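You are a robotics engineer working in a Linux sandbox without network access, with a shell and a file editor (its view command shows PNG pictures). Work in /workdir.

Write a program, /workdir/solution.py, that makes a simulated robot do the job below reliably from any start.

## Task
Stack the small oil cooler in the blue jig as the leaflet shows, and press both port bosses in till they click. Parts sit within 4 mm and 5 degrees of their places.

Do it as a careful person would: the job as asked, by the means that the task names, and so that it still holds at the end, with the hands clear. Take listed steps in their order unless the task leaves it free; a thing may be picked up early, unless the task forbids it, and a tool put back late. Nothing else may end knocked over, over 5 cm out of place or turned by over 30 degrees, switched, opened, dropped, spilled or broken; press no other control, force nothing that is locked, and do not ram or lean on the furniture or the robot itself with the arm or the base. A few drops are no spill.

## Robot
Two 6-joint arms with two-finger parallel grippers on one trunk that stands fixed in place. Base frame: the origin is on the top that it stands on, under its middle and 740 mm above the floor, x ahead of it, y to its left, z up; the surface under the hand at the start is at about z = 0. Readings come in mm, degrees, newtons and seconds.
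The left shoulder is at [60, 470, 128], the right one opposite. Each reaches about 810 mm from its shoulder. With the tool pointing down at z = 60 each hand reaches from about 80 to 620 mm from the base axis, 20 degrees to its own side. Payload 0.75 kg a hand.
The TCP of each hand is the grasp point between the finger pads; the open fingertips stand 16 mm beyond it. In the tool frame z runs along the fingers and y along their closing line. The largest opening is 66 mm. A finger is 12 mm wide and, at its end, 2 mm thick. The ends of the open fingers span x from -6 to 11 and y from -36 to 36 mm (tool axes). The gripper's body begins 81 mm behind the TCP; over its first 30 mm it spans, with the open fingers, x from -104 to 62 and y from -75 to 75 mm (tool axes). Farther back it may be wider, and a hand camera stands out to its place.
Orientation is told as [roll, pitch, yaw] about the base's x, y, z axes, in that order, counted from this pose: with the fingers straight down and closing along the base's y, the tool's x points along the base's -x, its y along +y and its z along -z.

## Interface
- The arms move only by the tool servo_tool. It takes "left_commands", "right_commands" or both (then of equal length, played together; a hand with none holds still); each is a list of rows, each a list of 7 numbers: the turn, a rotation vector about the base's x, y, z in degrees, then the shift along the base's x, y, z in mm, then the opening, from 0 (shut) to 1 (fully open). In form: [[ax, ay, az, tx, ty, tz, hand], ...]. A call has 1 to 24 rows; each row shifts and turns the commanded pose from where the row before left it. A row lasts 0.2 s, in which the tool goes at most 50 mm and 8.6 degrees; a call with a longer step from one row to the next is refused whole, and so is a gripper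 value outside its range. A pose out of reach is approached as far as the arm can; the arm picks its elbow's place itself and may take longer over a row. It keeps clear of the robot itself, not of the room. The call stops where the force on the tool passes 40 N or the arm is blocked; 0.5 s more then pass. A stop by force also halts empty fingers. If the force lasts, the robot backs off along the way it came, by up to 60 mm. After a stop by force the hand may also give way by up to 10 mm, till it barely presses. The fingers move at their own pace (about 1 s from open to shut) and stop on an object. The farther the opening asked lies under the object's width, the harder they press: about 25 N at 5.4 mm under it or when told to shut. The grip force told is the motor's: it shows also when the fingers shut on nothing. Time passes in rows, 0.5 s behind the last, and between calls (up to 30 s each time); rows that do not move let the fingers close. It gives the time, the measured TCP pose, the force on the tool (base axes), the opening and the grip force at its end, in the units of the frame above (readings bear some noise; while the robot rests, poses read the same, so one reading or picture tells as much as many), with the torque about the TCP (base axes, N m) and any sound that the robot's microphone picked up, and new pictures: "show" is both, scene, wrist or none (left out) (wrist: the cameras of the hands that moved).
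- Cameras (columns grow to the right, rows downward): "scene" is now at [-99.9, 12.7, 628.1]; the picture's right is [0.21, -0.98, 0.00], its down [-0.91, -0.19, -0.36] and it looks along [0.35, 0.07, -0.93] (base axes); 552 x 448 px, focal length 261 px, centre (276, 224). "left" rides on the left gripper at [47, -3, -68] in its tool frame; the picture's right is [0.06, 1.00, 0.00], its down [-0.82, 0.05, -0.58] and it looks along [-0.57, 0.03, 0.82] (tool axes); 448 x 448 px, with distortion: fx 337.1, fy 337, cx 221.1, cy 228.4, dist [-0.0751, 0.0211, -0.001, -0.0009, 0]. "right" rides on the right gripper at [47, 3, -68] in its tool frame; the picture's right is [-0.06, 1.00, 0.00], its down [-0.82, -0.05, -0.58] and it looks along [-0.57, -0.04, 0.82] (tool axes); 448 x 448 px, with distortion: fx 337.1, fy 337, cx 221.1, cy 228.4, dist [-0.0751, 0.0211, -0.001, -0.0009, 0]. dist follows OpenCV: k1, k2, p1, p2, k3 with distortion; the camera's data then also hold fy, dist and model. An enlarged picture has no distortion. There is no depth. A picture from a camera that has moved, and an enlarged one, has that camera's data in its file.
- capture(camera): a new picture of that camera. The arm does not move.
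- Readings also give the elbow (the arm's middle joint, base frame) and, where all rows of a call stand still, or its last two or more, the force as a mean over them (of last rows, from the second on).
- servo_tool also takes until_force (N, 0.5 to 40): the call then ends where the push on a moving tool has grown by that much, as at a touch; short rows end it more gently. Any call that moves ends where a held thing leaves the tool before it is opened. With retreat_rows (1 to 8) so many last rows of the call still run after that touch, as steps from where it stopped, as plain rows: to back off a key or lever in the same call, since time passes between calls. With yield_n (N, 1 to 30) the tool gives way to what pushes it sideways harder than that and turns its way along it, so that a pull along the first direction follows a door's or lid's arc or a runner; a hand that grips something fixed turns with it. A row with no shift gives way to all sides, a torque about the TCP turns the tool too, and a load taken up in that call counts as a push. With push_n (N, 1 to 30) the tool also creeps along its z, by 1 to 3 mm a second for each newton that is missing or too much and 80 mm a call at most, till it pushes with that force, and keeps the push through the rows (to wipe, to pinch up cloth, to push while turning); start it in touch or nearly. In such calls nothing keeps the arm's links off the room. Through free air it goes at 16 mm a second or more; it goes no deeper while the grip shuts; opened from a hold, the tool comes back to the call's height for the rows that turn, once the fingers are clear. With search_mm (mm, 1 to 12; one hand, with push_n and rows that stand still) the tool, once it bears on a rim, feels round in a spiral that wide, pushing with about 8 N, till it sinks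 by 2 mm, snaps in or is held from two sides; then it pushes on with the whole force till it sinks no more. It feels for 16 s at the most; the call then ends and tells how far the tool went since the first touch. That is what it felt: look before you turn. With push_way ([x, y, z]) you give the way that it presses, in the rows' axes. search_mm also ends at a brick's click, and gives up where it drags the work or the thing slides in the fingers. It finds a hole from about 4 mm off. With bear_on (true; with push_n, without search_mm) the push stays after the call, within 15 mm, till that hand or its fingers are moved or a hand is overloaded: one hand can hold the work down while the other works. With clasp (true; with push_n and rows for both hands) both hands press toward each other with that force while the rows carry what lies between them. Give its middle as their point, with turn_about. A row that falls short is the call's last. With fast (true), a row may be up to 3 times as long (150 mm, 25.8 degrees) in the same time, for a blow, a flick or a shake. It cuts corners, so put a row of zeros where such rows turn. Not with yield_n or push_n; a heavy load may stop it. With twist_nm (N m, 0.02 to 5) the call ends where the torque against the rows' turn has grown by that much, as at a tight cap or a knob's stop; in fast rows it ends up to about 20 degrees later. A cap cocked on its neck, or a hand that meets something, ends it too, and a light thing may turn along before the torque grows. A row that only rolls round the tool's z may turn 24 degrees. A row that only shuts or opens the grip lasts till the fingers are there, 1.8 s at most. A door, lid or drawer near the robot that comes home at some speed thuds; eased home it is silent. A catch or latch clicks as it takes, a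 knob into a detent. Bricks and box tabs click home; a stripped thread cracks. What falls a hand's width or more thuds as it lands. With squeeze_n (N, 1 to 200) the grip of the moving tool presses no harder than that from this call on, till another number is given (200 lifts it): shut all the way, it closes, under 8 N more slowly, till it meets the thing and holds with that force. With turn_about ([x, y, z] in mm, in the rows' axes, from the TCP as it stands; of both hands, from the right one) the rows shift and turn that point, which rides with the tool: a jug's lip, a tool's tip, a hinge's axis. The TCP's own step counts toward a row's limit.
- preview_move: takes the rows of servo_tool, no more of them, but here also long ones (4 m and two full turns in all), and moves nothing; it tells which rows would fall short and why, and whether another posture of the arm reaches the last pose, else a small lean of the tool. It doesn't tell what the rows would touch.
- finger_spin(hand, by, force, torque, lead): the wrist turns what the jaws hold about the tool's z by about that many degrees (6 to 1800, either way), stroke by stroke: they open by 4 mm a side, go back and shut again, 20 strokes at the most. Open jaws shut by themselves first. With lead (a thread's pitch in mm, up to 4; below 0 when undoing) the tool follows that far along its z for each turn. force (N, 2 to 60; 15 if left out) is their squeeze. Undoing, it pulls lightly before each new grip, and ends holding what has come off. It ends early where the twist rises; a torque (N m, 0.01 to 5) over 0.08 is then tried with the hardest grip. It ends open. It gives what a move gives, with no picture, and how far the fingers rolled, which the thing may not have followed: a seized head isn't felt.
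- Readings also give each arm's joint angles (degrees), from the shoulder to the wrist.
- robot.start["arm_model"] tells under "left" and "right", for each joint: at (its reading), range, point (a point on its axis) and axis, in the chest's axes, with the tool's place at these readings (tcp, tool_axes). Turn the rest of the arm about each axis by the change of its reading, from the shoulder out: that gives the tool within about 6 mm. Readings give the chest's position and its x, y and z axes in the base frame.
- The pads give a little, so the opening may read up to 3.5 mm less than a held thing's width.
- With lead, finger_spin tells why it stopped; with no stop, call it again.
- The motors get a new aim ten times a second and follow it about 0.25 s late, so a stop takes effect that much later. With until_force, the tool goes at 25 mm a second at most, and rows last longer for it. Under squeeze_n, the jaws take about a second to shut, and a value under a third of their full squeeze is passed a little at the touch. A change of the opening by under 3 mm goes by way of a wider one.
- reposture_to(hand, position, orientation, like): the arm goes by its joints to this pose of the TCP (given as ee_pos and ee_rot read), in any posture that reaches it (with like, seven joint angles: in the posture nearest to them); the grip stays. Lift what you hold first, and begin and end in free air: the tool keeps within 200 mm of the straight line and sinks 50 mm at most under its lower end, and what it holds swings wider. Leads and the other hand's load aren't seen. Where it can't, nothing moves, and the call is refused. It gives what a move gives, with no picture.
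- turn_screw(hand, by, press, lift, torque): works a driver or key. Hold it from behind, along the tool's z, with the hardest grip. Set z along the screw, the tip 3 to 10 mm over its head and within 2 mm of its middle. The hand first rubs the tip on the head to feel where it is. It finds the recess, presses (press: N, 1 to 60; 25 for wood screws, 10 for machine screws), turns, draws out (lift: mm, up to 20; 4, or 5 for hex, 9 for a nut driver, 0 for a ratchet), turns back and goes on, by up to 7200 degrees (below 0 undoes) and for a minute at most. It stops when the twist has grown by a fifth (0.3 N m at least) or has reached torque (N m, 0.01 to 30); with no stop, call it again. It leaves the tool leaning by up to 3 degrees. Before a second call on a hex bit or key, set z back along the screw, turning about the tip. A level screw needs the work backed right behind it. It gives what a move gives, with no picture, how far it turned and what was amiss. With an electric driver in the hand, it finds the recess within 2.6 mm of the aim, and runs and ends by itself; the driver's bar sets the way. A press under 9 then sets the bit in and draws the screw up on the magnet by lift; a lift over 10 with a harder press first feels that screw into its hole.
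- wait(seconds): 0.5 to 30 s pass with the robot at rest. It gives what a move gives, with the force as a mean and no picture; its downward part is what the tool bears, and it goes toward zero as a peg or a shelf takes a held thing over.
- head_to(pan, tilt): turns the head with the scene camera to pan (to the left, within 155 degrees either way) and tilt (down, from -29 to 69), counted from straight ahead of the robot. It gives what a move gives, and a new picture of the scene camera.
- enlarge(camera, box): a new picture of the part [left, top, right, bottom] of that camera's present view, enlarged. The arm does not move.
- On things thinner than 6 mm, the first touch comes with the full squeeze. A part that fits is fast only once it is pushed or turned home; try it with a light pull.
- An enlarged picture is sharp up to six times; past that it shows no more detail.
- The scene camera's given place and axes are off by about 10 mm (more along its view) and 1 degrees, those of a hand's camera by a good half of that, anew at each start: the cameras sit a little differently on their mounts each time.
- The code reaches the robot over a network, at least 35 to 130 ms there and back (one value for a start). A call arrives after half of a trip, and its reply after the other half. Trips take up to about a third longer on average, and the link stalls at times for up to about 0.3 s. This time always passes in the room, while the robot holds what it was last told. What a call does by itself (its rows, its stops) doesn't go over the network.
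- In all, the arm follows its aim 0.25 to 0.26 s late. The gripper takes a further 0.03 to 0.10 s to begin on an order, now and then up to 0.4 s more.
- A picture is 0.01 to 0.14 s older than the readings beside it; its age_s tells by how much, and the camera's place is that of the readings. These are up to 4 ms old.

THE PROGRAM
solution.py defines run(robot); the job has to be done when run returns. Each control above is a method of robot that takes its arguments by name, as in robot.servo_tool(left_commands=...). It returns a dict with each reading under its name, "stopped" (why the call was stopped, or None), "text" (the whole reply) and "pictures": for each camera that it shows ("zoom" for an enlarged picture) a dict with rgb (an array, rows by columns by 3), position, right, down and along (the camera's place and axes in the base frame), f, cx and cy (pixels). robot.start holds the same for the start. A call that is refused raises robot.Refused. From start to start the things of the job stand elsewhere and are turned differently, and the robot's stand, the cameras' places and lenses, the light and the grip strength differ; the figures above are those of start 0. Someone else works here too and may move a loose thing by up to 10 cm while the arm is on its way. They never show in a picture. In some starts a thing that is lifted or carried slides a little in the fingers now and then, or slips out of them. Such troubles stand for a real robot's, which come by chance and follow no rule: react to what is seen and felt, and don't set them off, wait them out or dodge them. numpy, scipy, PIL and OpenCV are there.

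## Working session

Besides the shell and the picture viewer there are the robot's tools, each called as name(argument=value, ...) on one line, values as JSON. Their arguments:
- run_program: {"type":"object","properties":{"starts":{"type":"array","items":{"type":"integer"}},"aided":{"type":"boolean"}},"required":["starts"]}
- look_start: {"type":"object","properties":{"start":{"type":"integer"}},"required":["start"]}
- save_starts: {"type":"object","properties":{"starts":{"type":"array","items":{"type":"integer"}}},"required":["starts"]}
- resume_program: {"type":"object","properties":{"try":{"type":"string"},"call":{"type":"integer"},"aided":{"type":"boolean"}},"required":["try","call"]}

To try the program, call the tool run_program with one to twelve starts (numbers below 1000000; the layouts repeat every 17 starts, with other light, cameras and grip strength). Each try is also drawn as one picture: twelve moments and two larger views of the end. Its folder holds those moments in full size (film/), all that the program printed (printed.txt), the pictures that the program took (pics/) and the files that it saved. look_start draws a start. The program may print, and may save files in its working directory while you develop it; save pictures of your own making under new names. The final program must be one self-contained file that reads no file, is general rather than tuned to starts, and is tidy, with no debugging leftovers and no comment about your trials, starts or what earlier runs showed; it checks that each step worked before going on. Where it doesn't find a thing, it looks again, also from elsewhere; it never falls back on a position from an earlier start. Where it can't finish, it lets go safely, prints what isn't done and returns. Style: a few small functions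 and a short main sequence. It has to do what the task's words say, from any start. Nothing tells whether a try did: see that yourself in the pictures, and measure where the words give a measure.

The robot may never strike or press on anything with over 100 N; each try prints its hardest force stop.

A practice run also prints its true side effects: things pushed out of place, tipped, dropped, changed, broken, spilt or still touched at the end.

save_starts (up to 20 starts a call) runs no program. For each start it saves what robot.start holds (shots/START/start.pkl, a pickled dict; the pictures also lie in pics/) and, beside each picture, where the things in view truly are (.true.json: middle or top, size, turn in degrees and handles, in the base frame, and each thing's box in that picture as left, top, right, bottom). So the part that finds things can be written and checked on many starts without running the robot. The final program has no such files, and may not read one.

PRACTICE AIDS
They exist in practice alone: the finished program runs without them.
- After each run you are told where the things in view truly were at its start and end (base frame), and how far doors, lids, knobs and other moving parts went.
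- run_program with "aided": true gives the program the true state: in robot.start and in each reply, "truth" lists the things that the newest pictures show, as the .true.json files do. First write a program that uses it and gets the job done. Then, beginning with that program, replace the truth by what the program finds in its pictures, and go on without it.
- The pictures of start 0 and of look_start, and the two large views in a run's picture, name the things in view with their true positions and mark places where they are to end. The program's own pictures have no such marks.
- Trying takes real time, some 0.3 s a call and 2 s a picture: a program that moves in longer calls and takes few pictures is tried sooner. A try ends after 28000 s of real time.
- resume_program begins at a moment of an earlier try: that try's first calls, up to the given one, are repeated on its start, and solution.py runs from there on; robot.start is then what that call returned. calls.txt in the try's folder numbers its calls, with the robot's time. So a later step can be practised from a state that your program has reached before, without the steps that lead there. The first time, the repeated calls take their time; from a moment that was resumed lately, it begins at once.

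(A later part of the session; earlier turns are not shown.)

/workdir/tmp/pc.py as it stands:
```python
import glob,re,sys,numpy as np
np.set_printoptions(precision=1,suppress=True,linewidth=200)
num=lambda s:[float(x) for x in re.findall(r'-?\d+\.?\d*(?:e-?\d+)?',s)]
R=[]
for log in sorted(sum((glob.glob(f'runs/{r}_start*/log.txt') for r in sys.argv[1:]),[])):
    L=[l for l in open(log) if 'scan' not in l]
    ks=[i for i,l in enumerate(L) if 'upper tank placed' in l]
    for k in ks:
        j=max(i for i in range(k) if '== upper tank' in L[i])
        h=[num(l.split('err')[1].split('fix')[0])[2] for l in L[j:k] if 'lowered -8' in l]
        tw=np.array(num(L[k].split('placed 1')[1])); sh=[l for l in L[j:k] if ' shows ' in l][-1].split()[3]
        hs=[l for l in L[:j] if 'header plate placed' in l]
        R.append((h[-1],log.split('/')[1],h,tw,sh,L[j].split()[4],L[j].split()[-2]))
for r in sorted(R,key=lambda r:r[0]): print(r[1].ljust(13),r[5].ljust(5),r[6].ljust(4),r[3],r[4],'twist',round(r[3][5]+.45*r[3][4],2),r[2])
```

run_program(starts=[118,119,120,121,122,123,124,125,126,127,128,129])

```text
start 118: the program ran to its end; ended at 1085 s after 790 calls; force stops 0; side effects: none; picture: runs/047_start118/film.png
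truly, at the start (base frame, mm): lower tank middle [77.0, 314.0, 15.0], turned -45.0 degrees; flat tube middle [237.0, 316.0, 64.0], turned -95.0 degrees; flat tube middle [234.0, 286.0, 64.0], turned -95.0 degrees; flat tube middle [231.0, 256.0, 64.0], turned -95.0 degrees; flat tube middle [229.0, 226.0, 64.0], turned -95.0 degrees; flat tube middle [226.0, 196.0, 64.0], turned -95.0 degrees; flat tube middle [223.0, 166.0, 64.0], turned -95.0 degrees; side plate middle [239.0, 344.0, 64.0], turned -95.0 degrees; side plate middle [220.0, 134.0, 64.0], turned -95.0 degrees; fin strip middle [304.0, -136.0, 46.0], turned -106.0 degrees; fin strip middle [295.0, -165.0, 46.0], turned -106.0 degrees; fin strip middle [287.0, -194.0, 46.0], turned -106.0 degrees; fin strip middle [278.0, -223.0, 46.0], turned -106.0 degrees; fin strip middle [270.0, -251.0, 46.0], turned -106.0 degrees; fin strip middle [261.0, -280.0, 46.0], turned -106.0 degrees; fin strip middle [253.0, -309.0, 46.0], turned -106.0 degrees
truly, at the end (base frame, mm): lower tank middle [170.0, -50.0, 25.0], turned 90.0 degrees; flat tube middle [170.0, -97.0, 76.0], turned -90.0 degrees; flat tube middle [170.0, -78.0, 76.0], turned -90.0 degrees; flat tube middle [170.0, -2.0, 76.0], turned -90.0 degrees; flat tube middle [170.0, -21.0, 76.0], turned -90.0 degrees; flat tube middle [170.0, -40.0, 76.0], turned -90.0 degrees; flat tube middle [170.0, -59.0, 76.0], turned -90.0 degrees; side plate middle [170.0, 15.0, 76.0], turned -90.0 degrees; side plate middle [170.0, -114.0, 76.0], turned -90.0 degrees; fin strip middle [170.0, 7.0, 80.0], turned -90.0 degrees; fin strip middle [170.0, -12.0, 80.0], turned -90.0 degrees; fin strip middle [170.0, -31.0, 80.0], turned -90.0 degrees; fin strip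 middle [170.0, -50.0, 80.0], turned -90.0 degrees; fin strip middle [169.0, -69.0, 80.0], turned -90.0 degrees; fin strip middle [170.0, -88.0, 80.0], turned -90.0 degrees; fin strip middle [169.0, -107.0, 80.0], turned -90.0 degrees
The cooler is stacked, and both bosses have clicked in.

start 119: the program ran to its end; ended at 999 s after 804 calls; force stops 0; side effects: none; picture: runs/047_start119/film.png
truly, at the start (base frame, mm): lower tank middle [97.0, 307.0, 15.0], turned 78.0 degrees; flat tube middle [250.0, 270.0, 64.0], turned -75.0 degrees; flat tube middle [258.0, 241.0, 64.0], turned -75.0 degrees; flat tube middle [266.0, 212.0, 64.0], turned -75.0 degrees; flat tube middle [274.0, 183.0, 64.0], turned -75.0 degrees; flat tube middle [281.0, 154.0, 64.0], turned -75.0 degrees; flat tube middle [289.0, 125.0, 64.0], turned -75.0 degrees; side plate middle [243.0, 297.0, 64.0], turned -75.0 degrees; side plate middle [297.0, 94.0, 64.0], turned -75.0 degrees; fin strip middle [293.0, -88.0, 46.0], turned -90.0 degrees; fin strip middle [293.0, -118.0, 46.0], turned -90.0 degrees; fin strip middle [293.0, -148.0, 46.0], turned -90.0 degrees; fin strip middle [293.0, -178.0, 46.0], turned -90.0 degrees; fin strip middle [293.0, -208.0, 46.0], turned -90.0 degrees; fin strip middle [293.0, -238.0, 46.0], turned -90.0 degrees; fin strip middle [293.0, -268.0, 46.0], turned -90.0 degrees
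truly, at the end (base frame, mm): lower tank middle [169.0, 0.0, 25.0], turned 90.0 degrees; flat tube middle [169.0, 47.0, 76.0], turned -90.0 degrees; flat tube middle [169.0, 28.0, 76.0], turned -90.0 degrees; flat tube middle [169.0, 9.0, 76.0], turned -90.0 degrees; flat tube middle [169.0, -10.0, 76.0], turned -90.0 degrees; flat tube middle [169.0, -29.0, 76.0], turned -90.0 degrees; flat tube middle [169.0, -48.0, 76.0], turned -90.0 degrees; side plate middle [170.0, -65.0, 76.0], turned -90.0 degrees; fin strip middle [170.0, 38.0, 80.0], turned -90.0 degrees; fin strip middle [169.0, 19.0, 80.0], turned -90.0 degrees; fin strip middle [170.0, 0.0, 80.0], turned -90.0 degrees; fin strip middle [170.0, -19.0, 80.0], turned -90.0 degrees; fin strip middle [169.0, -39.0, 80.0], turned -90.0 degrees; fin strip middle [170.0, -57.0, 80.0], turned -90.0 degrees; fin strip middle [169.0, 57.0, 80.0], turned 90.0 degrees; header plate middle [169.0, -1.0, 127.0], turned 90.0 degrees
The cooler is stacked, and both bosses have clicked in.

start 120: the program ran to its end; ended at 1079 s after 795 calls; force stops 0; side effects: none; picture: runs/047_start120/film.png
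truly, at the start (base frame, mm): lower tank middle [185.0, 330.0, 15.0], turned 83.0 degrees; flat tube middle [315.0, 312.0, 64.0], turned -97.0 degrees; flat tube middle [311.0, 282.0, 64.0], turned -97.0 degrees; flat tube middle [308.0, 252.0, 64.0], turned -97.0 degrees; flat tube middle [304.0, 223.0, 64.0], turned -97.0 degrees; flat tube middle [301.0, 193.0, 64.0], turned -97.0 degrees; flat tube middle [298.0, 163.0, 64.0], turned -97.0 degrees; side plate middle [318.0, 340.0, 64.0], turned -97.0 degrees; side plate middle [294.0, 131.0, 64.0], turned -97.0 degrees; fin strip middle [312.0, -209.0, 46.0], turned -92.0 degrees; fin strip middle [311.0, -239.0, 46.0], turned -92.0 degrees; fin strip middle [310.0, -269.0, 46.0], turned -92.0 degrees; fin strip middle [308.0, -299.0, 46.0], turned -92.0 degrees; fin strip middle [307.0, -329.0, 46.0], turned -92.0 degrees; fin strip middle [306.0, -359.0, 46.0], turned -92.0 degrees; fin strip middle [305.0, -389.0, 46.0], turned -92.0 degrees
truly, at the end (base frame, mm): lower tank middle [170.0, 0.0, 25.0], turned 90.0 degrees; flat tube middle [170.0, 47.0, 76.0], turned -90.0 degrees; flat tube middle [170.0, 28.0, 76.0], turned -90.0 degrees; flat tube middle [170.0, 9.0, 76.0], turned -90.0 degrees; flat tube middle [170.0, -10.0, 76.0], turned -90.0 degrees; flat tube middle [170.0, -29.0, 76.0], turned -90.0 degrees; flat tube middle [170.0, -48.0, 76.0], turned -90.0 degrees; side plate middle [170.0, -65.0, 76.0], turned -90.0 degrees; fin strip middle [170.0, 38.0, 80.0], turned -90.0 degrees; fin strip middle [169.0, 19.0, 80.0], turned -90.0 degrees; fin strip middle [170.0, -1.0, 80.0], turned -90.0 degrees; fin strip middle [170.0, -20.0, 80.0], turned -90.0 degrees; fin strip middle [170.0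, -39.0, 80.0], turned -90.0 degrees; fin strip middle [169.0, -57.0, 80.0], turned -90.0 degrees; fin strip middle [172.0, 57.0, 80.0], turned -90.0 degrees; header plate middle [171.0, -1.0, 127.0], turned 90.0 degrees
The cooler is stacked, and both bosses have clicked in.

start 121: the program ran to its end; ended at 1139 s after 833 calls; force stops 0; side effects: none; picture: runs/047_start121/film.png
truly, at the start (base frame, mm): lower tank middle [13.0, 155.0, 15.0], turned 177.0 degrees; flat tube middle [160.0, 310.0, 64.0], turned -90.0 degrees; flat tube middle [160.0, 280.0, 64.0], turned -90.0 degrees; flat tube middle [160.0, 250.0, 64.0], turned -90.0 degrees; flat tube middle [160.0, 220.0, 64.0], turned -90.0 degrees; flat tube middle [161.0, 190.0, 64.0], turned -90.0 degrees; flat tube middle [161.0, 160.0, 64.0], turned -90.0 degrees; side plate middle [160.0, 338.0, 64.0], turned -90.0 degrees; side plate middle [161.0, 128.0, 64.0], turned -90.0 degrees; fin strip middle [215.0, -284.0, 46.0], turned -93.0 degrees; fin strip middle [214.0, -314.0, 46.0], turned -93.0 degrees; fin strip middle [212.0, -344.0, 46.0], turned -93.0 degrees; fin strip middle [210.0, -374.0, 46.0], turned -93.0 degrees; fin strip middle [209.0, -404.0, 46.0], turned -93.0 degrees; fin strip middle [207.0, -434.0, 46.0], turned -93.0 degrees; fin strip middle [206.0, -464.0, 46.0], turned -93.0 degrees
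truly, at the end (base frame, mm): lower tank middle [120.0, -50.0, 25.0], turned -90.0 degrees; flat tube middle [120.0, -3.0, 76.0], turned -90.0 degrees; flat tube middle [120.0, -22.0, 76.0], turned -90.0 degrees; flat tube middle [120.0, -41.0, 76.0], turned -90.0 degrees; flat tube middle [120.0, -60.0, 76.0], turned -90.0 degrees; flat tube middle [120.0, -79.0, 76.0], turned -90.0 degrees; flat tube middle [119.0, -98.0, 76.0], turned -90.0 degrees; side plate middle [120.0, 14.0, 76.0], turned -90.0 degrees; side plate middle [119.0, -115.0, 76.0], turned -90.0 degrees; fin strip middle [121.0, 7.0, 80.0], turned -90.0 degrees; fin strip middle [121.0, -12.0, 80.0], turned -90.0 degrees; fin strip middle [120.0, -31.0, 80.0], turned -90.0 degrees; fin strip middle [120.0, -50.0, 80.0], turned -90.0 degrees; fin strip middle [119.0, -69.0, 80.0], turned 90.0 degrees; fin strip middle [120.0, -88.0, 80.0], turned 90.0 degrees; fin strip middle [119.0, -107.0, 80.0], turned 90.0 degrees
The cooler is stacked, and both bosses have clicked in.

start 122: the program ran to its end; ended at 1068 s after 824 calls; force stops 0; side effects: none; picture: runs/047_start122/film.png
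truly, at the start (base frame, mm): lower tank middle [56.0, 172.0, 15.0], turned -119.0 degrees; flat tube middle [261.0, 309.0, 64.0], turned -81.0 degrees; flat tube middle [265.0, 280.0, 64.0], turned -81.0 degrees; flat tube middle [270.0, 250.0, 64.0], turned -81.0 degrees; flat tube middle [275.0, 221.0, 64.0], turned -81.0 degrees; flat tube middle [280.0, 191.0, 64.0], turned -81.0 degrees; flat tube middle [284.0, 161.0, 64.0], turned -81.0 degrees; side plate middle [256.0, 337.0, 64.0], turned -81.0 degrees; side plate middle [289.0, 130.0, 64.0], turned -81.0 degrees; fin strip middle [248.0, -191.0, 46.0], turned -88.0 degrees; fin strip middle [249.0, -221.0, 46.0], turned -88.0 degrees; fin strip middle [250.0, -251.0, 46.0], turned -88.0 degrees; fin strip middle [251.0, -281.0, 46.0], turned -88.0 degrees; fin strip middle [252.0, -311.0, 46.0], turned -88.0 degrees; fin strip middle [253.0, -341.0, 46.0], turned -88.0 degrees; fin strip middle [255.0, -371.0, 46.0], turned -88.0 degrees
truly, at the end (base frame, mm): lower tank middle [170.0, -1.0, 25.0], turned -90.0 degrees; flat tube middle [170.0, 28.0, 76.0], turned -90.0 degrees; flat tube middle [170.0, 9.0, 76.0], turned -90.0 degrees; flat tube middle [170.0, -10.0, 76.0], turned -90.0 degrees; flat tube middle [170.0, -29.0, 76.0], turned -90.0 degrees; flat tube middle [170.0, -48.0, 76.0], turned -90.0 degrees; side plate middle [170.0, -65.0, 76.0], turned -90.0 degrees; fin strip middle [170.0, 57.0, 80.0], turned 90.0 degrees; fin strip middle [170.0, 38.0, 80.0], turned -90.0 degrees; fin strip middle [171.0, 18.0, 80.0], turned -90.0 degrees; fin strip middle [170.0, 0.0, 80.0], turned -90.0 degrees; fin strip middle [170.0, -19.0, 80.0], turned -90.0 degrees; fin strip middle [169.0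, -38.0, 80.0], turned -90.0 degrees; fin strip middle [170.0, -58.0, 80.0], turned -90.0 degrees; header plate middle [170.0, -1.0, 127.0], turned 90.0 degrees; upper tank middle [170.0, -1.0, 144.0], turned 90.0 degrees
The cooler is stacked, and both bosses have clicked in.

start 123: the program ran to its end; ended at 1049 s after 747 calls; force stops 0; side effects: none; picture: runs/047_start123/film.png
truly, at the start (base frame, mm): lower tank middle [47.0, 275.0, 15.0], turned -92.0 degrees; flat tube middle [214.0, 340.0, 64.0], turned -93.0 degrees; flat tube middle [212.0, 310.0, 64.0], turned -93.0 degrees; flat tube middle [211.0, 280.0, 64.0], turned -93.0 degrees; flat tube middle [209.0, 250.0, 64.0], turned -93.0 degrees; flat tube middle [208.0, 220.0, 64.0], turned -93.0 degrees; flat tube middle [206.0, 190.0, 64.0], turned -93.0 degrees; side plate middle [215.0, 368.0, 64.0], turned -93.0 degrees; side plate middle [205.0, 158.0, 64.0], turned -93.0 degrees; fin strip middle [179.0, -243.0, 46.0], turned -78.0 degrees; fin strip middle [185.0, -272.0, 46.0], turned -78.0 degrees; fin strip middle [191.0, -301.0, 46.0], turned -78.0 degrees; fin strip middle [198.0, -331.0, 46.0], turned -78.0 degrees; fin strip middle [204.0, -360.0, 46.0], turned -78.0 degrees; fin strip middle [210.0, -389.0, 46.0], turned -78.0 degrees; fin strip middle [217.0, -419.0, 46.0], turned -78.0 degrees
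truly, at the end (base frame, mm): lower tank middle [120.0, -50.0, 25.0], turned -90.0 degrees; flat tube middle [120.0, -79.0, 76.0], turned -90.0 degrees; flat tube middle [120.0, -60.0, 76.0], turned -90.0 degrees; flat tube middle [120.0, -3.0, 76.0], turned -90.0 degrees; flat tube middle [120.0, -22.0, 76.0], turned -90.0 degrees; flat tube middle [120.0, -41.0, 76.0], turned -90.0 degrees; flat tube middle [120.0, -98.0, 76.0], turned -90.0 degrees; side plate middle [120.0, 14.0, 76.0], turned 90.0 degrees; side plate middle [120.0, -115.0, 76.0], turned -90.0 degrees; fin strip middle [119.0, 7.0, 80.0], turned -90.0 degrees; fin strip middle [120.0, -12.0, 80.0], turned -90.0 degrees; fin strip middle [119.0, -31.0, 80.0], turned -90.0 degrees; fin strip middle [119.0, -50.0, 80.0], turned -90.0 degrees; fin strip middle [120.0, -69.0, 80.0], turned 90.0 degrees; fin strip middle [119.0, -107.0, 80.0], turned -90.0 degrees; fin strip middle [119.0, -88.0, 80.0], turned 91.0 degrees
The cooler is stacked, and both bosses have clicked in.

start 124: the program ran to its end; ended at 1090 s after 752 calls; force stops 0; side effects: none; picture: runs/047_start124/film.png
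truly, at the start (base frame, mm): lower tank middle [19.0, 176.0, 15.0], turned -94.0 degrees; flat tube middle [246.0, 346.0, 64.0], turned -90.0 degrees; flat tube middle [245.0, 316.0, 64.0], turned -90.0 degrees; flat tube middle [245.0, 286.0, 64.0], turned -90.0 degrees; flat tube middle [245.0, 256.0, 64.0], turned -90.0 degrees; flat tube middle [245.0, 226.0, 64.0], turned -90.0 degrees; flat tube middle [245.0, 196.0, 64.0], turned -90.0 degrees; side plate middle [246.0, 374.0, 64.0], turned -90.0 degrees; side plate middle [245.0, 164.0, 64.0], turned -90.0 degrees; fin strip middle [244.0, -212.0, 46.0], turned -70.0 degrees; fin strip middle [254.0, -240.0, 46.0], turned -70.0 degrees; fin strip middle [264.0, -268.0, 46.0], turned -70.0 degrees; fin strip middle [275.0, -296.0, 46.0], turned -70.0 degrees; fin strip middle [285.0, -324.0, 46.0], turned -70.0 degrees; fin strip middle [296.0, -352.0, 46.0], turned -70.0 degrees; fin strip middle [306.0, -381.0, 46.0], turned -70.0 degrees
truly, at the end (base frame, mm): lower tank middle [169.0, 0.0, 25.0], turned -90.0 degrees; flat tube middle [169.0, 47.0, 76.0], turned -90.0 degrees; flat tube middle [169.0, 28.0, 76.0], turned -90.0 degrees; flat tube middle [170.0, 9.0, 76.0], turned -90.0 degrees; flat tube middle [170.0, -10.0, 76.0], turned -90.0 degrees; flat tube middle [170.0, -29.0, 76.0], turned -90.0 degrees; flat tube middle [170.0, -48.0, 76.0], turned -90.0 degrees; side plate middle [169.0, -65.0, 76.0], turned -90.0 degrees; fin strip middle [169.0, 38.0, 80.0], turned -90.0 degrees; fin strip middle [170.0, 19.0, 80.0], turned -90.0 degrees; fin strip middle [170.0, 0.0, 80.0], turned -90.0 degrees; fin strip middle [171.0, -19.0, 80.0], turned -90.0 degrees; fin strip middle [169.0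, -38.0, 80.0], turned -90.0 degrees; fin strip middle [170.0, -57.0, 80.0], turned -90.0 degrees; fin strip middle [170.0, 57.0, 80.0], turned -90.0 degrees; header plate middle [170.0, 1.0, 127.0], turned -90.0 degrees
The cooler is stacked, and both bosses have clicked in.

start 125: the program ran to its end; ended at 1015 s after 725 calls; force stops 0; side effects: none; picture: runs/047_start125/film.png
truly, at the start (base frame, mm): lower tank middle [85.0, 286.0, 15.0], turned -84.0 degrees; flat tube middle [249.0, 332.0, 64.0], turned -103.0 degrees; flat tube middle [243.0, 303.0, 64.0], turned -103.0 degrees; flat tube middle [236.0, 274.0, 64.0], turned -103.0 degrees; flat tube middle [229.0, 244.0, 64.0], turned -103.0 degrees; flat tube middle [223.0, 215.0, 64.0], turned -103.0 degrees; flat tube middle [216.0, 186.0, 64.0], turned -103.0 degrees; side plate middle [255.0, 359.0, 64.0], turned -103.0 degrees; side plate middle [209.0, 155.0, 64.0], turned -103.0 degrees; fin strip middle [227.0, -201.0, 46.0], turned -98.0 degrees; fin strip middle [223.0, -230.0, 46.0], turned -98.0 degrees; fin strip middle [219.0, -260.0, 46.0], turned -98.0 degrees; fin strip middle [215.0, -290.0, 46.0], turned -98.0 degrees; fin strip middle [211.0, -320.0, 46.0], turned -98.0 degrees; fin strip middle [207.0, -349.0, 46.0], turned -98.0 degrees; fin strip middle [203.0, -379.0, 46.0], turned -98.0 degrees
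truly, at the end (base frame, mm): lower tank middle [120.0, -51.0, 25.0], turned -90.0 degrees; flat tube middle [120.0, -79.0, 76.0], turned -90.0 degrees; flat tube middle [120.0, -60.0, 76.0], turned -90.0 degrees; flat tube middle [120.0, -3.0, 76.0], turned -90.0 degrees; flat tube middle [120.0, -22.0, 76.0], turned -90.0 degrees; flat tube middle [120.0, -41.0, 76.0], turned -90.0 degrees; flat tube middle [120.0, -98.0, 76.0], turned -90.0 degrees; side plate middle [120.0, 14.0, 76.0], turned -90.0 degrees; side plate middle [120.0, -115.0, 76.0], turned -90.0 degrees; fin strip middle [121.0, 6.0, 80.0], turned -90.0 degrees; fin strip middle [121.0, -12.0, 80.0], turned -90.0 degrees; fin strip middle [120.0, -32.0, 80.0], turned -90.0 degrees; fin strip middle [121.0, -51.0, 80.0], turned -90.0 degrees; fin strip middle [120.0, -69.0, 80.0], turned -90.0 degrees; fin strip middle [121.0, -88.0, 80.0], turned -90.0 degrees; fin strip middle [121.0, -107.0, 80.0], turned -90.0 degrees
The cooler is stacked, and both bosses have clicked in.

start 126: the program ran to its end; ended at 1044 s after 726 calls; force stops 0; side effects: none; picture: runs/047_start126/film.png
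truly, at the start (base frame, mm): lower tank middle [16.0, 249.0, 15.0], turned -105.0 degrees; flat tube middle [241.0, 416.0, 64.0], turned -85.0 degrees; flat tube middle [244.0, 386.0, 64.0], turned -85.0 degrees; flat tube middle [247.0, 356.0, 64.0], turned -85.0 degrees; flat tube middle [250.0, 326.0, 64.0], turned -85.0 degrees; flat tube middle [252.0, 296.0, 64.0], turned -85.0 degrees; flat tube middle [255.0, 266.0, 64.0], turned -85.0 degrees; side plate middle [239.0, 442.0, 64.0], turned -85.0 degrees; side plate middle [258.0, 235.0, 64.0], turned -85.0 degrees; fin strip middle [299.0, -74.0, 46.0], turned -98.0 degrees; fin strip middle [294.0, -103.0, 46.0], turned -98.0 degrees; fin strip middle [290.0, -133.0, 46.0], turned -98.0 degrees; fin strip middle [286.0, -163.0, 46.0], turned -98.0 degrees; fin strip middle [282.0, -192.0, 46.0], turned -98.0 degrees; fin strip middle [277.0, -222.0, 46.0], turned -98.0 degrees; fin strip middle [273.0, -252.0, 46.0], turned -98.0 degrees
truly, at the end (base frame, mm): lower tank middle [170.0, 49.0, 25.0], turned -90.0 degrees; flat tube middle [169.0, 97.0, 76.0], turned -90.0 degrees; flat tube middle [169.0, 78.0, 76.0], turned -90.0 degrees; flat tube middle [169.0, 59.0, 76.0], turned -90.0 degrees; flat tube middle [169.0, 40.0, 76.0], turned -90.0 degrees; flat tube middle [170.0, 21.0, 76.0], turned -90.0 degrees; flat tube middle [170.0, 2.0, 76.0], turned -90.0 degrees; side plate middle [169.0, 115.0, 76.0], turned -90.0 degrees; side plate middle [170.0, -17.0, 76.0], turned -90.0 degrees; fin strip middle [169.0, 107.0, 80.0], turned -90.0 degrees; fin strip middle [170.0, 69.0, 80.0], turned -90.0 degrees; fin strip middle [170.0, 49.0, 80.0], turned -90.0 degrees; fin strip middle [169.0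, 30.0, 80.0], turned -90.0 degrees; fin strip middle [169.0, 11.0, 80.0], turned -90.0 degrees; fin strip middle [169.0, -8.0, 80.0], turned -90.0 degrees; fin strip middle [169.0, 87.0, 80.0], turned 90.0 degrees
Not finished: the left arm does not reach. Not in place: header plate, upper tank, boss 1, boss 2.

start 127: the program ran to its end; ended at 1172 s after 812 calls; force stops 0; side effects: none; picture: runs/047_start127/film.png
truly, at the start (base frame, mm): lower tank middle [82.0, 213.0, 15.0], turned -21.0 degrees; flat tube middle [304.0, 291.0, 64.0], turned -92.0 degrees; flat tube middle [303.0, 261.0, 64.0], turned -92.0 degrees; flat tube middle [302.0, 231.0, 64.0], turned -92.0 degrees; flat tube middle [301.0, 202.0, 64.0], turned -92.0 degrees; flat tube middle [299.0, 172.0, 64.0], turned -92.0 degrees; flat tube middle [298.0, 142.0, 64.0], turned -92.0 degrees; side plate middle [305.0, 319.0, 64.0], turned -92.0 degrees; side plate middle [297.0, 110.0, 64.0], turned -92.0 degrees; fin strip middle [317.0, -162.0, 46.0], turned -93.0 degrees; fin strip middle [316.0, -192.0, 46.0], turned -93.0 degrees; fin strip middle [314.0, -222.0, 46.0], turned -93.0 degrees; fin strip middle [313.0, -252.0, 46.0], turned -93.0 degrees; fin strip middle [311.0, -282.0, 46.0], turned -93.0 degrees; fin strip middle [310.0, -312.0, 46.0], turned -93.0 degrees; fin strip middle [308.0, -342.0, 46.0], turned -93.0 degrees
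truly, at the end (base frame, mm): lower tank middle [170.0, 0.0, 25.0], turned -90.0 degrees; flat tube middle [170.0, 28.0, 76.0], turned -90.0 degrees; flat tube middle [170.0, 9.0, 76.0], turned -90.0 degrees; flat tube middle [170.0, -10.0, 76.0], turned -90.0 degrees; flat tube middle [170.0, -29.0, 76.0], turned -90.0 degrees; flat tube middle [170.0, -48.0, 76.0], turned -90.0 degrees; side plate middle [171.0, -65.0, 76.0], turned -90.0 degrees; fin strip middle [171.0, 57.0, 80.0], turned 90.0 degrees; fin strip middle [169.0, 38.0, 80.0], turned -90.0 degrees; fin strip middle [171.0, 18.0, 80.0], turned -90.0 degrees; fin strip middle [171.0, -1.0, 80.0], turned -90.0 degrees; fin strip middle [170.0, -20.0, 80.0], turned -90.0 degrees; fin strip middle [170.0, -39.0, 80.0], turned -90.0 degrees; fin strip middle [170.0, -58.0, 80.0], turned -90.0 degrees; header plate middle [171.0, -1.0, 127.0], turned 90.0 degrees; upper tank middle [171.0, -1.0, 144.0], turned 90.0 degrees
The cooler is stacked, and both bosses have clicked in.

start 128: the program ran to its end; ended at 1095 s after 791 calls; force stops 0; side effects: none; picture: runs/047_start128/film.png
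truly, at the start (base frame, mm): lower tank middle [146.0, 303.0, 15.0], turned -122.0 degrees; flat tube middle [276.0, 361.0, 64.0], turned -77.0 degrees; flat tube middle [283.0, 332.0, 64.0], turned -77.0 degrees; flat tube middle [290.0, 302.0, 64.0], turned -77.0 degrees; flat tube middle [297.0, 273.0, 64.0], turned -77.0 degrees; flat tube middle [303.0, 244.0, 64.0], turned -77.0 degrees; flat tube middle [310.0, 215.0, 64.0], turned -77.0 degrees; side plate middle [270.0, 388.0, 64.0], turned -77.0 degrees; side plate middle [317.0, 183.0, 64.0], turned -77.0 degrees; fin strip middle [303.0, -207.0, 46.0], turned -108.0 degrees; fin strip middle [294.0, -236.0, 46.0], turned -108.0 degrees; fin strip middle [284.0, -265.0, 46.0], turned -108.0 degrees; fin strip middle [275.0, -293.0, 46.0], turned -108.0 degrees; fin strip middle [266.0, -322.0, 46.0], turned -108.0 degrees; fin strip middle [257.0, -350.0, 46.0], turned -108.0 degrees; fin strip middle [247.0, -379.0, 46.0], turned -108.0 degrees
truly, at the end (base frame, mm): lower tank middle [170.0, -1.0, 25.0], turned -90.0 degrees; flat tube middle [170.0, 47.0, 76.0], turned -90.0 degrees; flat tube middle [170.0, 28.0, 76.0], turned -90.0 degrees; flat tube middle [170.0, 9.0, 76.0], turned -90.0 degrees; flat tube middle [170.0, -10.0, 76.0], turned -90.0 degrees; flat tube middle [170.0, -29.0, 76.0], turned -90.0 degrees; flat tube middle [170.0, -48.0, 76.0], turned -90.0 degrees; side plate middle [170.0, -65.0, 76.0], turned -90.0 degrees; fin strip middle [171.0, 57.0, 80.0], turned 90.0 degrees; fin strip middle [171.0, 38.0, 80.0], turned -90.0 degrees; fin strip middle [170.0, 19.0, 80.0], turned -90.0 degrees; fin strip middle [171.0, -1.0, 80.0], turned -90.0 degrees; fin strip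 middle [170.0, -20.0, 80.0], turned -90.0 degrees; fin strip middle [171.0, -39.0, 80.0], turned -90.0 degrees; fin strip middle [171.0, -57.0, 80.0], turned -90.0 degrees; header plate middle [170.0, 1.0, 127.0], turned -90.0 degrees
The cooler is stacked, and both bosses have clicked in.

start 129: the program ran to its end; ended at 1089 s after 783 calls; force stops 0; side effects: none; picture: runs/047_start129/film.png
truly, at the start (base frame, mm): lower tank middle [21.0, 197.0, 15.0], turned -155.0 degrees; flat tube middle [216.0, 394.0, 64.0], turned -100.0 degrees; flat tube middle [211.0, 364.0, 64.0], turned -100.0 degrees; flat tube middle [206.0, 335.0, 64.0], turned -100.0 degrees; flat tube middle [200.0, 305.0, 64.0], turned -100.0 degrees; flat tube middle [195.0, 275.0, 64.0], turned -100.0 degrees; flat tube middle [190.0, 246.0, 64.0], turned -100.0 degrees; side plate middle [221.0, 421.0, 64.0], turned -100.0 degrees; side plate middle [184.0, 214.0, 64.0], turned -100.0 degrees; fin strip middle [192.0, -178.0, 46.0], turned -96.0 degrees; fin strip middle [189.0, -208.0, 46.0], turned -96.0 degrees; fin strip middle [186.0, -238.0, 46.0], turned -96.0 degrees; fin strip middle [182.0, -268.0, 46.0], turned -96.0 degrees; fin strip middle [179.0, -297.0, 46.0], turned -96.0 degrees; fin strip middle [176.0, -327.0, 46.0], turned -96.0 degrees; fin strip middle [172.0, -357.0, 46.0], turned -96.0 degrees
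truly, at the end (base frame, mm): lower tank middle [120.0, -1.0, 25.0], turned -90.0 degrees; flat tube middle [120.0, 28.0, 76.0], turned 90.0 degrees; flat tube middle [121.0, 9.0, 76.0], turned -90.0 degrees; flat tube middle [120.0, -10.0, 76.0], turned -90.0 degrees; flat tube middle [121.0, -29.0, 76.0], turned -90.0 degrees; flat tube middle [121.0, -48.0, 76.0], turned -90.0 degrees; side plate middle [121.0, -65.0, 76.0], turned -90.0 degrees; fin strip middle [121.0, 57.0, 80.0], turned -90.0 degrees; fin strip middle [121.0, 38.0, 80.0], turned -90.0 degrees; fin strip middle [122.0, 18.0, 80.0], turned -90.0 degrees; fin strip middle [120.0, -1.0, 80.0], turned -90.0 degrees; fin strip middle [121.0, -19.0, 80.0], turned -90.0 degrees; fin strip middle [120.0, -38.0, 80.0], turned 90.0 degrees; fin strip middle [122.0, -58.0, 80.0], turned 90.0 degrees; header plate middle [121.0, -1.0, 127.0], turned 90.0 degrees; upper tank middle [120.0, -2.0, 144.0], turned -90.0 degrees
The cooler is stacked, and both bosses have clicked in.
```

```bash
cd /workdir; grep -v scan runs/047_start126/log.txt | awk '/checkpoint 16/{p=1} p' | cut -c1-200 | head -70; python3 tmp/pc.py 047; grep -H '!! trouble' runs/047_*/log.txt | cut -c1-200
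```

```text
614 checkpoint 16
616 == header plate right 10.0 [0. 0. 9.] 0 180 152.0
621   fit202 visit 0.88 [ 0.6  0.8 -1.2  0.  -1.   0. ] 
625   fit203 fit_group 0.75 [ 0.1  1.5  0.3 -0.   0.1 -0. ] [0.3 0.2 0.6 0.8 0.4 0.3]
628 gripped t 879.7 gap 53.7 F [0.8, 0.1, -0.2] fix [-3.7 -3.7  0.6] [ 0.5 -1.4  2.6] 
629 !! stopped in row 9 (right hand): the held thing left the tool; the commanded pose is now the measured one
629 !! trouble the right arm did not get there: stopped in row 9 (right hand): the held thing left the tool; the commanded pose is now the measured one
638 stances [83. 60. 46. 52.]
639 stances [86. 75. 41. 49.]
639 recovered [array([ 152.9, -258.5,   83.3]), array([  31.6, -164.7,  122.4]), array([324.2, 142. ,  -0. ]), array([ 130.1, -124.5,    0.1])]
641 == header plate right 0.0 [-22.   0.   9.] 0 180 152.0
646   fit204 visit 0.88 [ 0.6  1.  -2.   0.2 -1.   0.1] 
650   fit205 fit_group 0.77 [ 0.4  1.9  1.4 -0.2  0.2 -0.1] [0.3 0.2 0.5 0.8 0.4 0.3]
653 gripped t 920.7 gap 53.6 F [-0.1, 0.3, 0.0] fix [-3.5 -3.4  0.3] [ 0.5 -1.3  2.6] 
654 lifted t 923.2 gap 53.6 F [-0.4, 0.5, -2.8] fix [-3.5 -3.4  0.3] [ 0.5 -1.3  2.6] 
655   fit206 see_held 0.73 [-0.1  0.2  0.3 -0.   0.2 -0.2] [0.2 0.2 0.4 0.8 0.3 0.2]
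657 !! stopped in row 13 (right hand): the held thing left the tool; the commanded pose is now the measured one
657 !! trouble the right arm did not get there: stopped in row 13 (right hand): the held thing left the tool; the commanded pose is now the measured one
665 stances [83. 60. 46. 52.]
666 stances [49. 56. 50. 37.]
666 recovered [array([ 141.3, -176.9,  116.5]), array([  31.6, -164.7,  122.4]), array([324.2, 142. ,  -0.1]), array([ 169.7, -215.7,  -64. ])]
668 == header plate left 20.0 [-22.   0.   9.] 0 0 152.0
673   fit207 visit 0.88 [-5.5 -2.8 12.1 -0.3  9.7  0.6] 
673 !! trouble the left arm does not reach
682 stances [82. 60. 46. 52.]
683 stances [43. 54. 50. 34.]
687 stances [51. 56. 65. 46.]
687 recovered [array([ 141.3, -176.9,  116.5]), array([  31.6, -164.7,  122.4]), array([324.2, 142. ,  -0. ]), array([ 147.5, -179.3,   89.5])]
689 == header plate right 20.0 [0. 0. 9.] 0 180 152.0
694   fit208 visit 0.88 [-6.2 -2.4 11.  -0.6  9.1  0.7] 
698   fit209 fit_group 0.61 [-5.7  5.2  2.7  0.3  0.9  1.5] [0.4 0.2 0.5 0.8 0.5 0.4]
698 !! trouble the right hand does not see the header plate where it was
707 stances [82. 60. 45. 52.]
708 stances [41. 57. 50. 36.]
708 recovered [array([ 141.3, -176.9,  116.5]), array([  31.6, -164.7,  122.4]), array([324.2, 142. ,  -0.2]), array([ 169.8, -215.6,  -63.9])]
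710 == header plate left 30.0 [0. 0. 9.] 0 0 152.0
715   fit210 visit 0.88 [-5.4 -2.8 12.3 -0.4  9.7  0.6] 
719   fit211 fit_group 0.68 [  5.7  -4.1 -11.6  -0.1   0.8  -2.4] [0.6 0.2 0.6 0.8 0.5 0.3]
719 !! trouble the left arm does not reach
726 cpu 137
047_start121  right 0    [ 0.   0.9  0.  -0.   0.2  0.2] 0.8 twist 0.29 [-3.1]
047_start118  right 0    [-0.3  0.6  0.   0.  -0.  -0. ] 0.79 twist -0.0 [-0.6]
047_start119  right 0    [-0.4  0.1  0.  -0.  -0.   0. ] 0.77 twist 0.0 [-0.6]
047_start123  right 0    [-0.3  0.4  0.  -0.   0.1 -0.1] 0.82 twist -0.06 [2.2, -0.5]
047_start125  right 0    [-0.3  0.2  0.   0.   0.1  0.1] 0.84 twist 0.15 [2.7, -0.5]
047_start122  right 0    [-0.8  0.3  0.1  0.1 -0.  -0. ] 0.9 twist -0.0 [0.1]
047_start124  right 0    [ 0.6 -0.3  0.1  0.2  0.   0. ] 0.88 twist 0.0 [0.1]
047_start128  right 0    [-1.5 -0.4  0.1  0.   0.   0. ] 0.91 twist 0.0 [0.3]
047_start127  right 0    [-1.1 -1.   0.1 -0.   0.1 -0.1] 0.88 twist -0.06 [0.5]
047_start129  right 0    [-0.1  0.1  0.1  0.   0.1  0.2] 0.87 twist 0.25 [0.6]
047_start120  right 0    [-0.4  0.   0.1  0.1 -0.  -0. ] 0.89 twist -0.0 [0.8]
047_start121  right 0    [ 1.7 -0.9  0.2  0.  -0.2 -0.8] 0.83 twist -0.89 [0.8]
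runs/047_start118/log.txt:692 !! trouble the right hand gets no view of the boss 1
runs/047_start119/log.txt:604 !! trouble the right hand does not see the header plate where it was
runs/047_start120/log.txt:668 !! trouble the left hand does not see the boss 1 where it was
runs/047_start121/log.txt:708 !! trouble the upper tank rides on the header plate's rim
runs/047_start122/log.txt:727 !! trouble the left hand does not see the boss 2 where it was
runs/047_start126/log.txt:629 !! trouble the right arm did not get there: stopped in row 9 (right hand): the held thing left the tool; the commanded pose is now the measured one
runs/047_start126/log.txt:657 !! trouble the right arm did not get there: stopped in row 13 (right hand): the held thing left the tool; the commanded pose is now the measured one
runs/047_start126/log.txt:673 !! trouble the left arm does not reach
runs/047_start126/log.txt:698 !! trouble the right hand does not see the header plate where it was
runs/047_start126/log.txt:719 !! trouble the left arm does not reach
runs/047_start127/log.txt:75 !! trouble the left hand does not see the lower tank where it was
runs/047_start127/log.txt:716 !! trouble the right hand gets no view of the boss 2
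```

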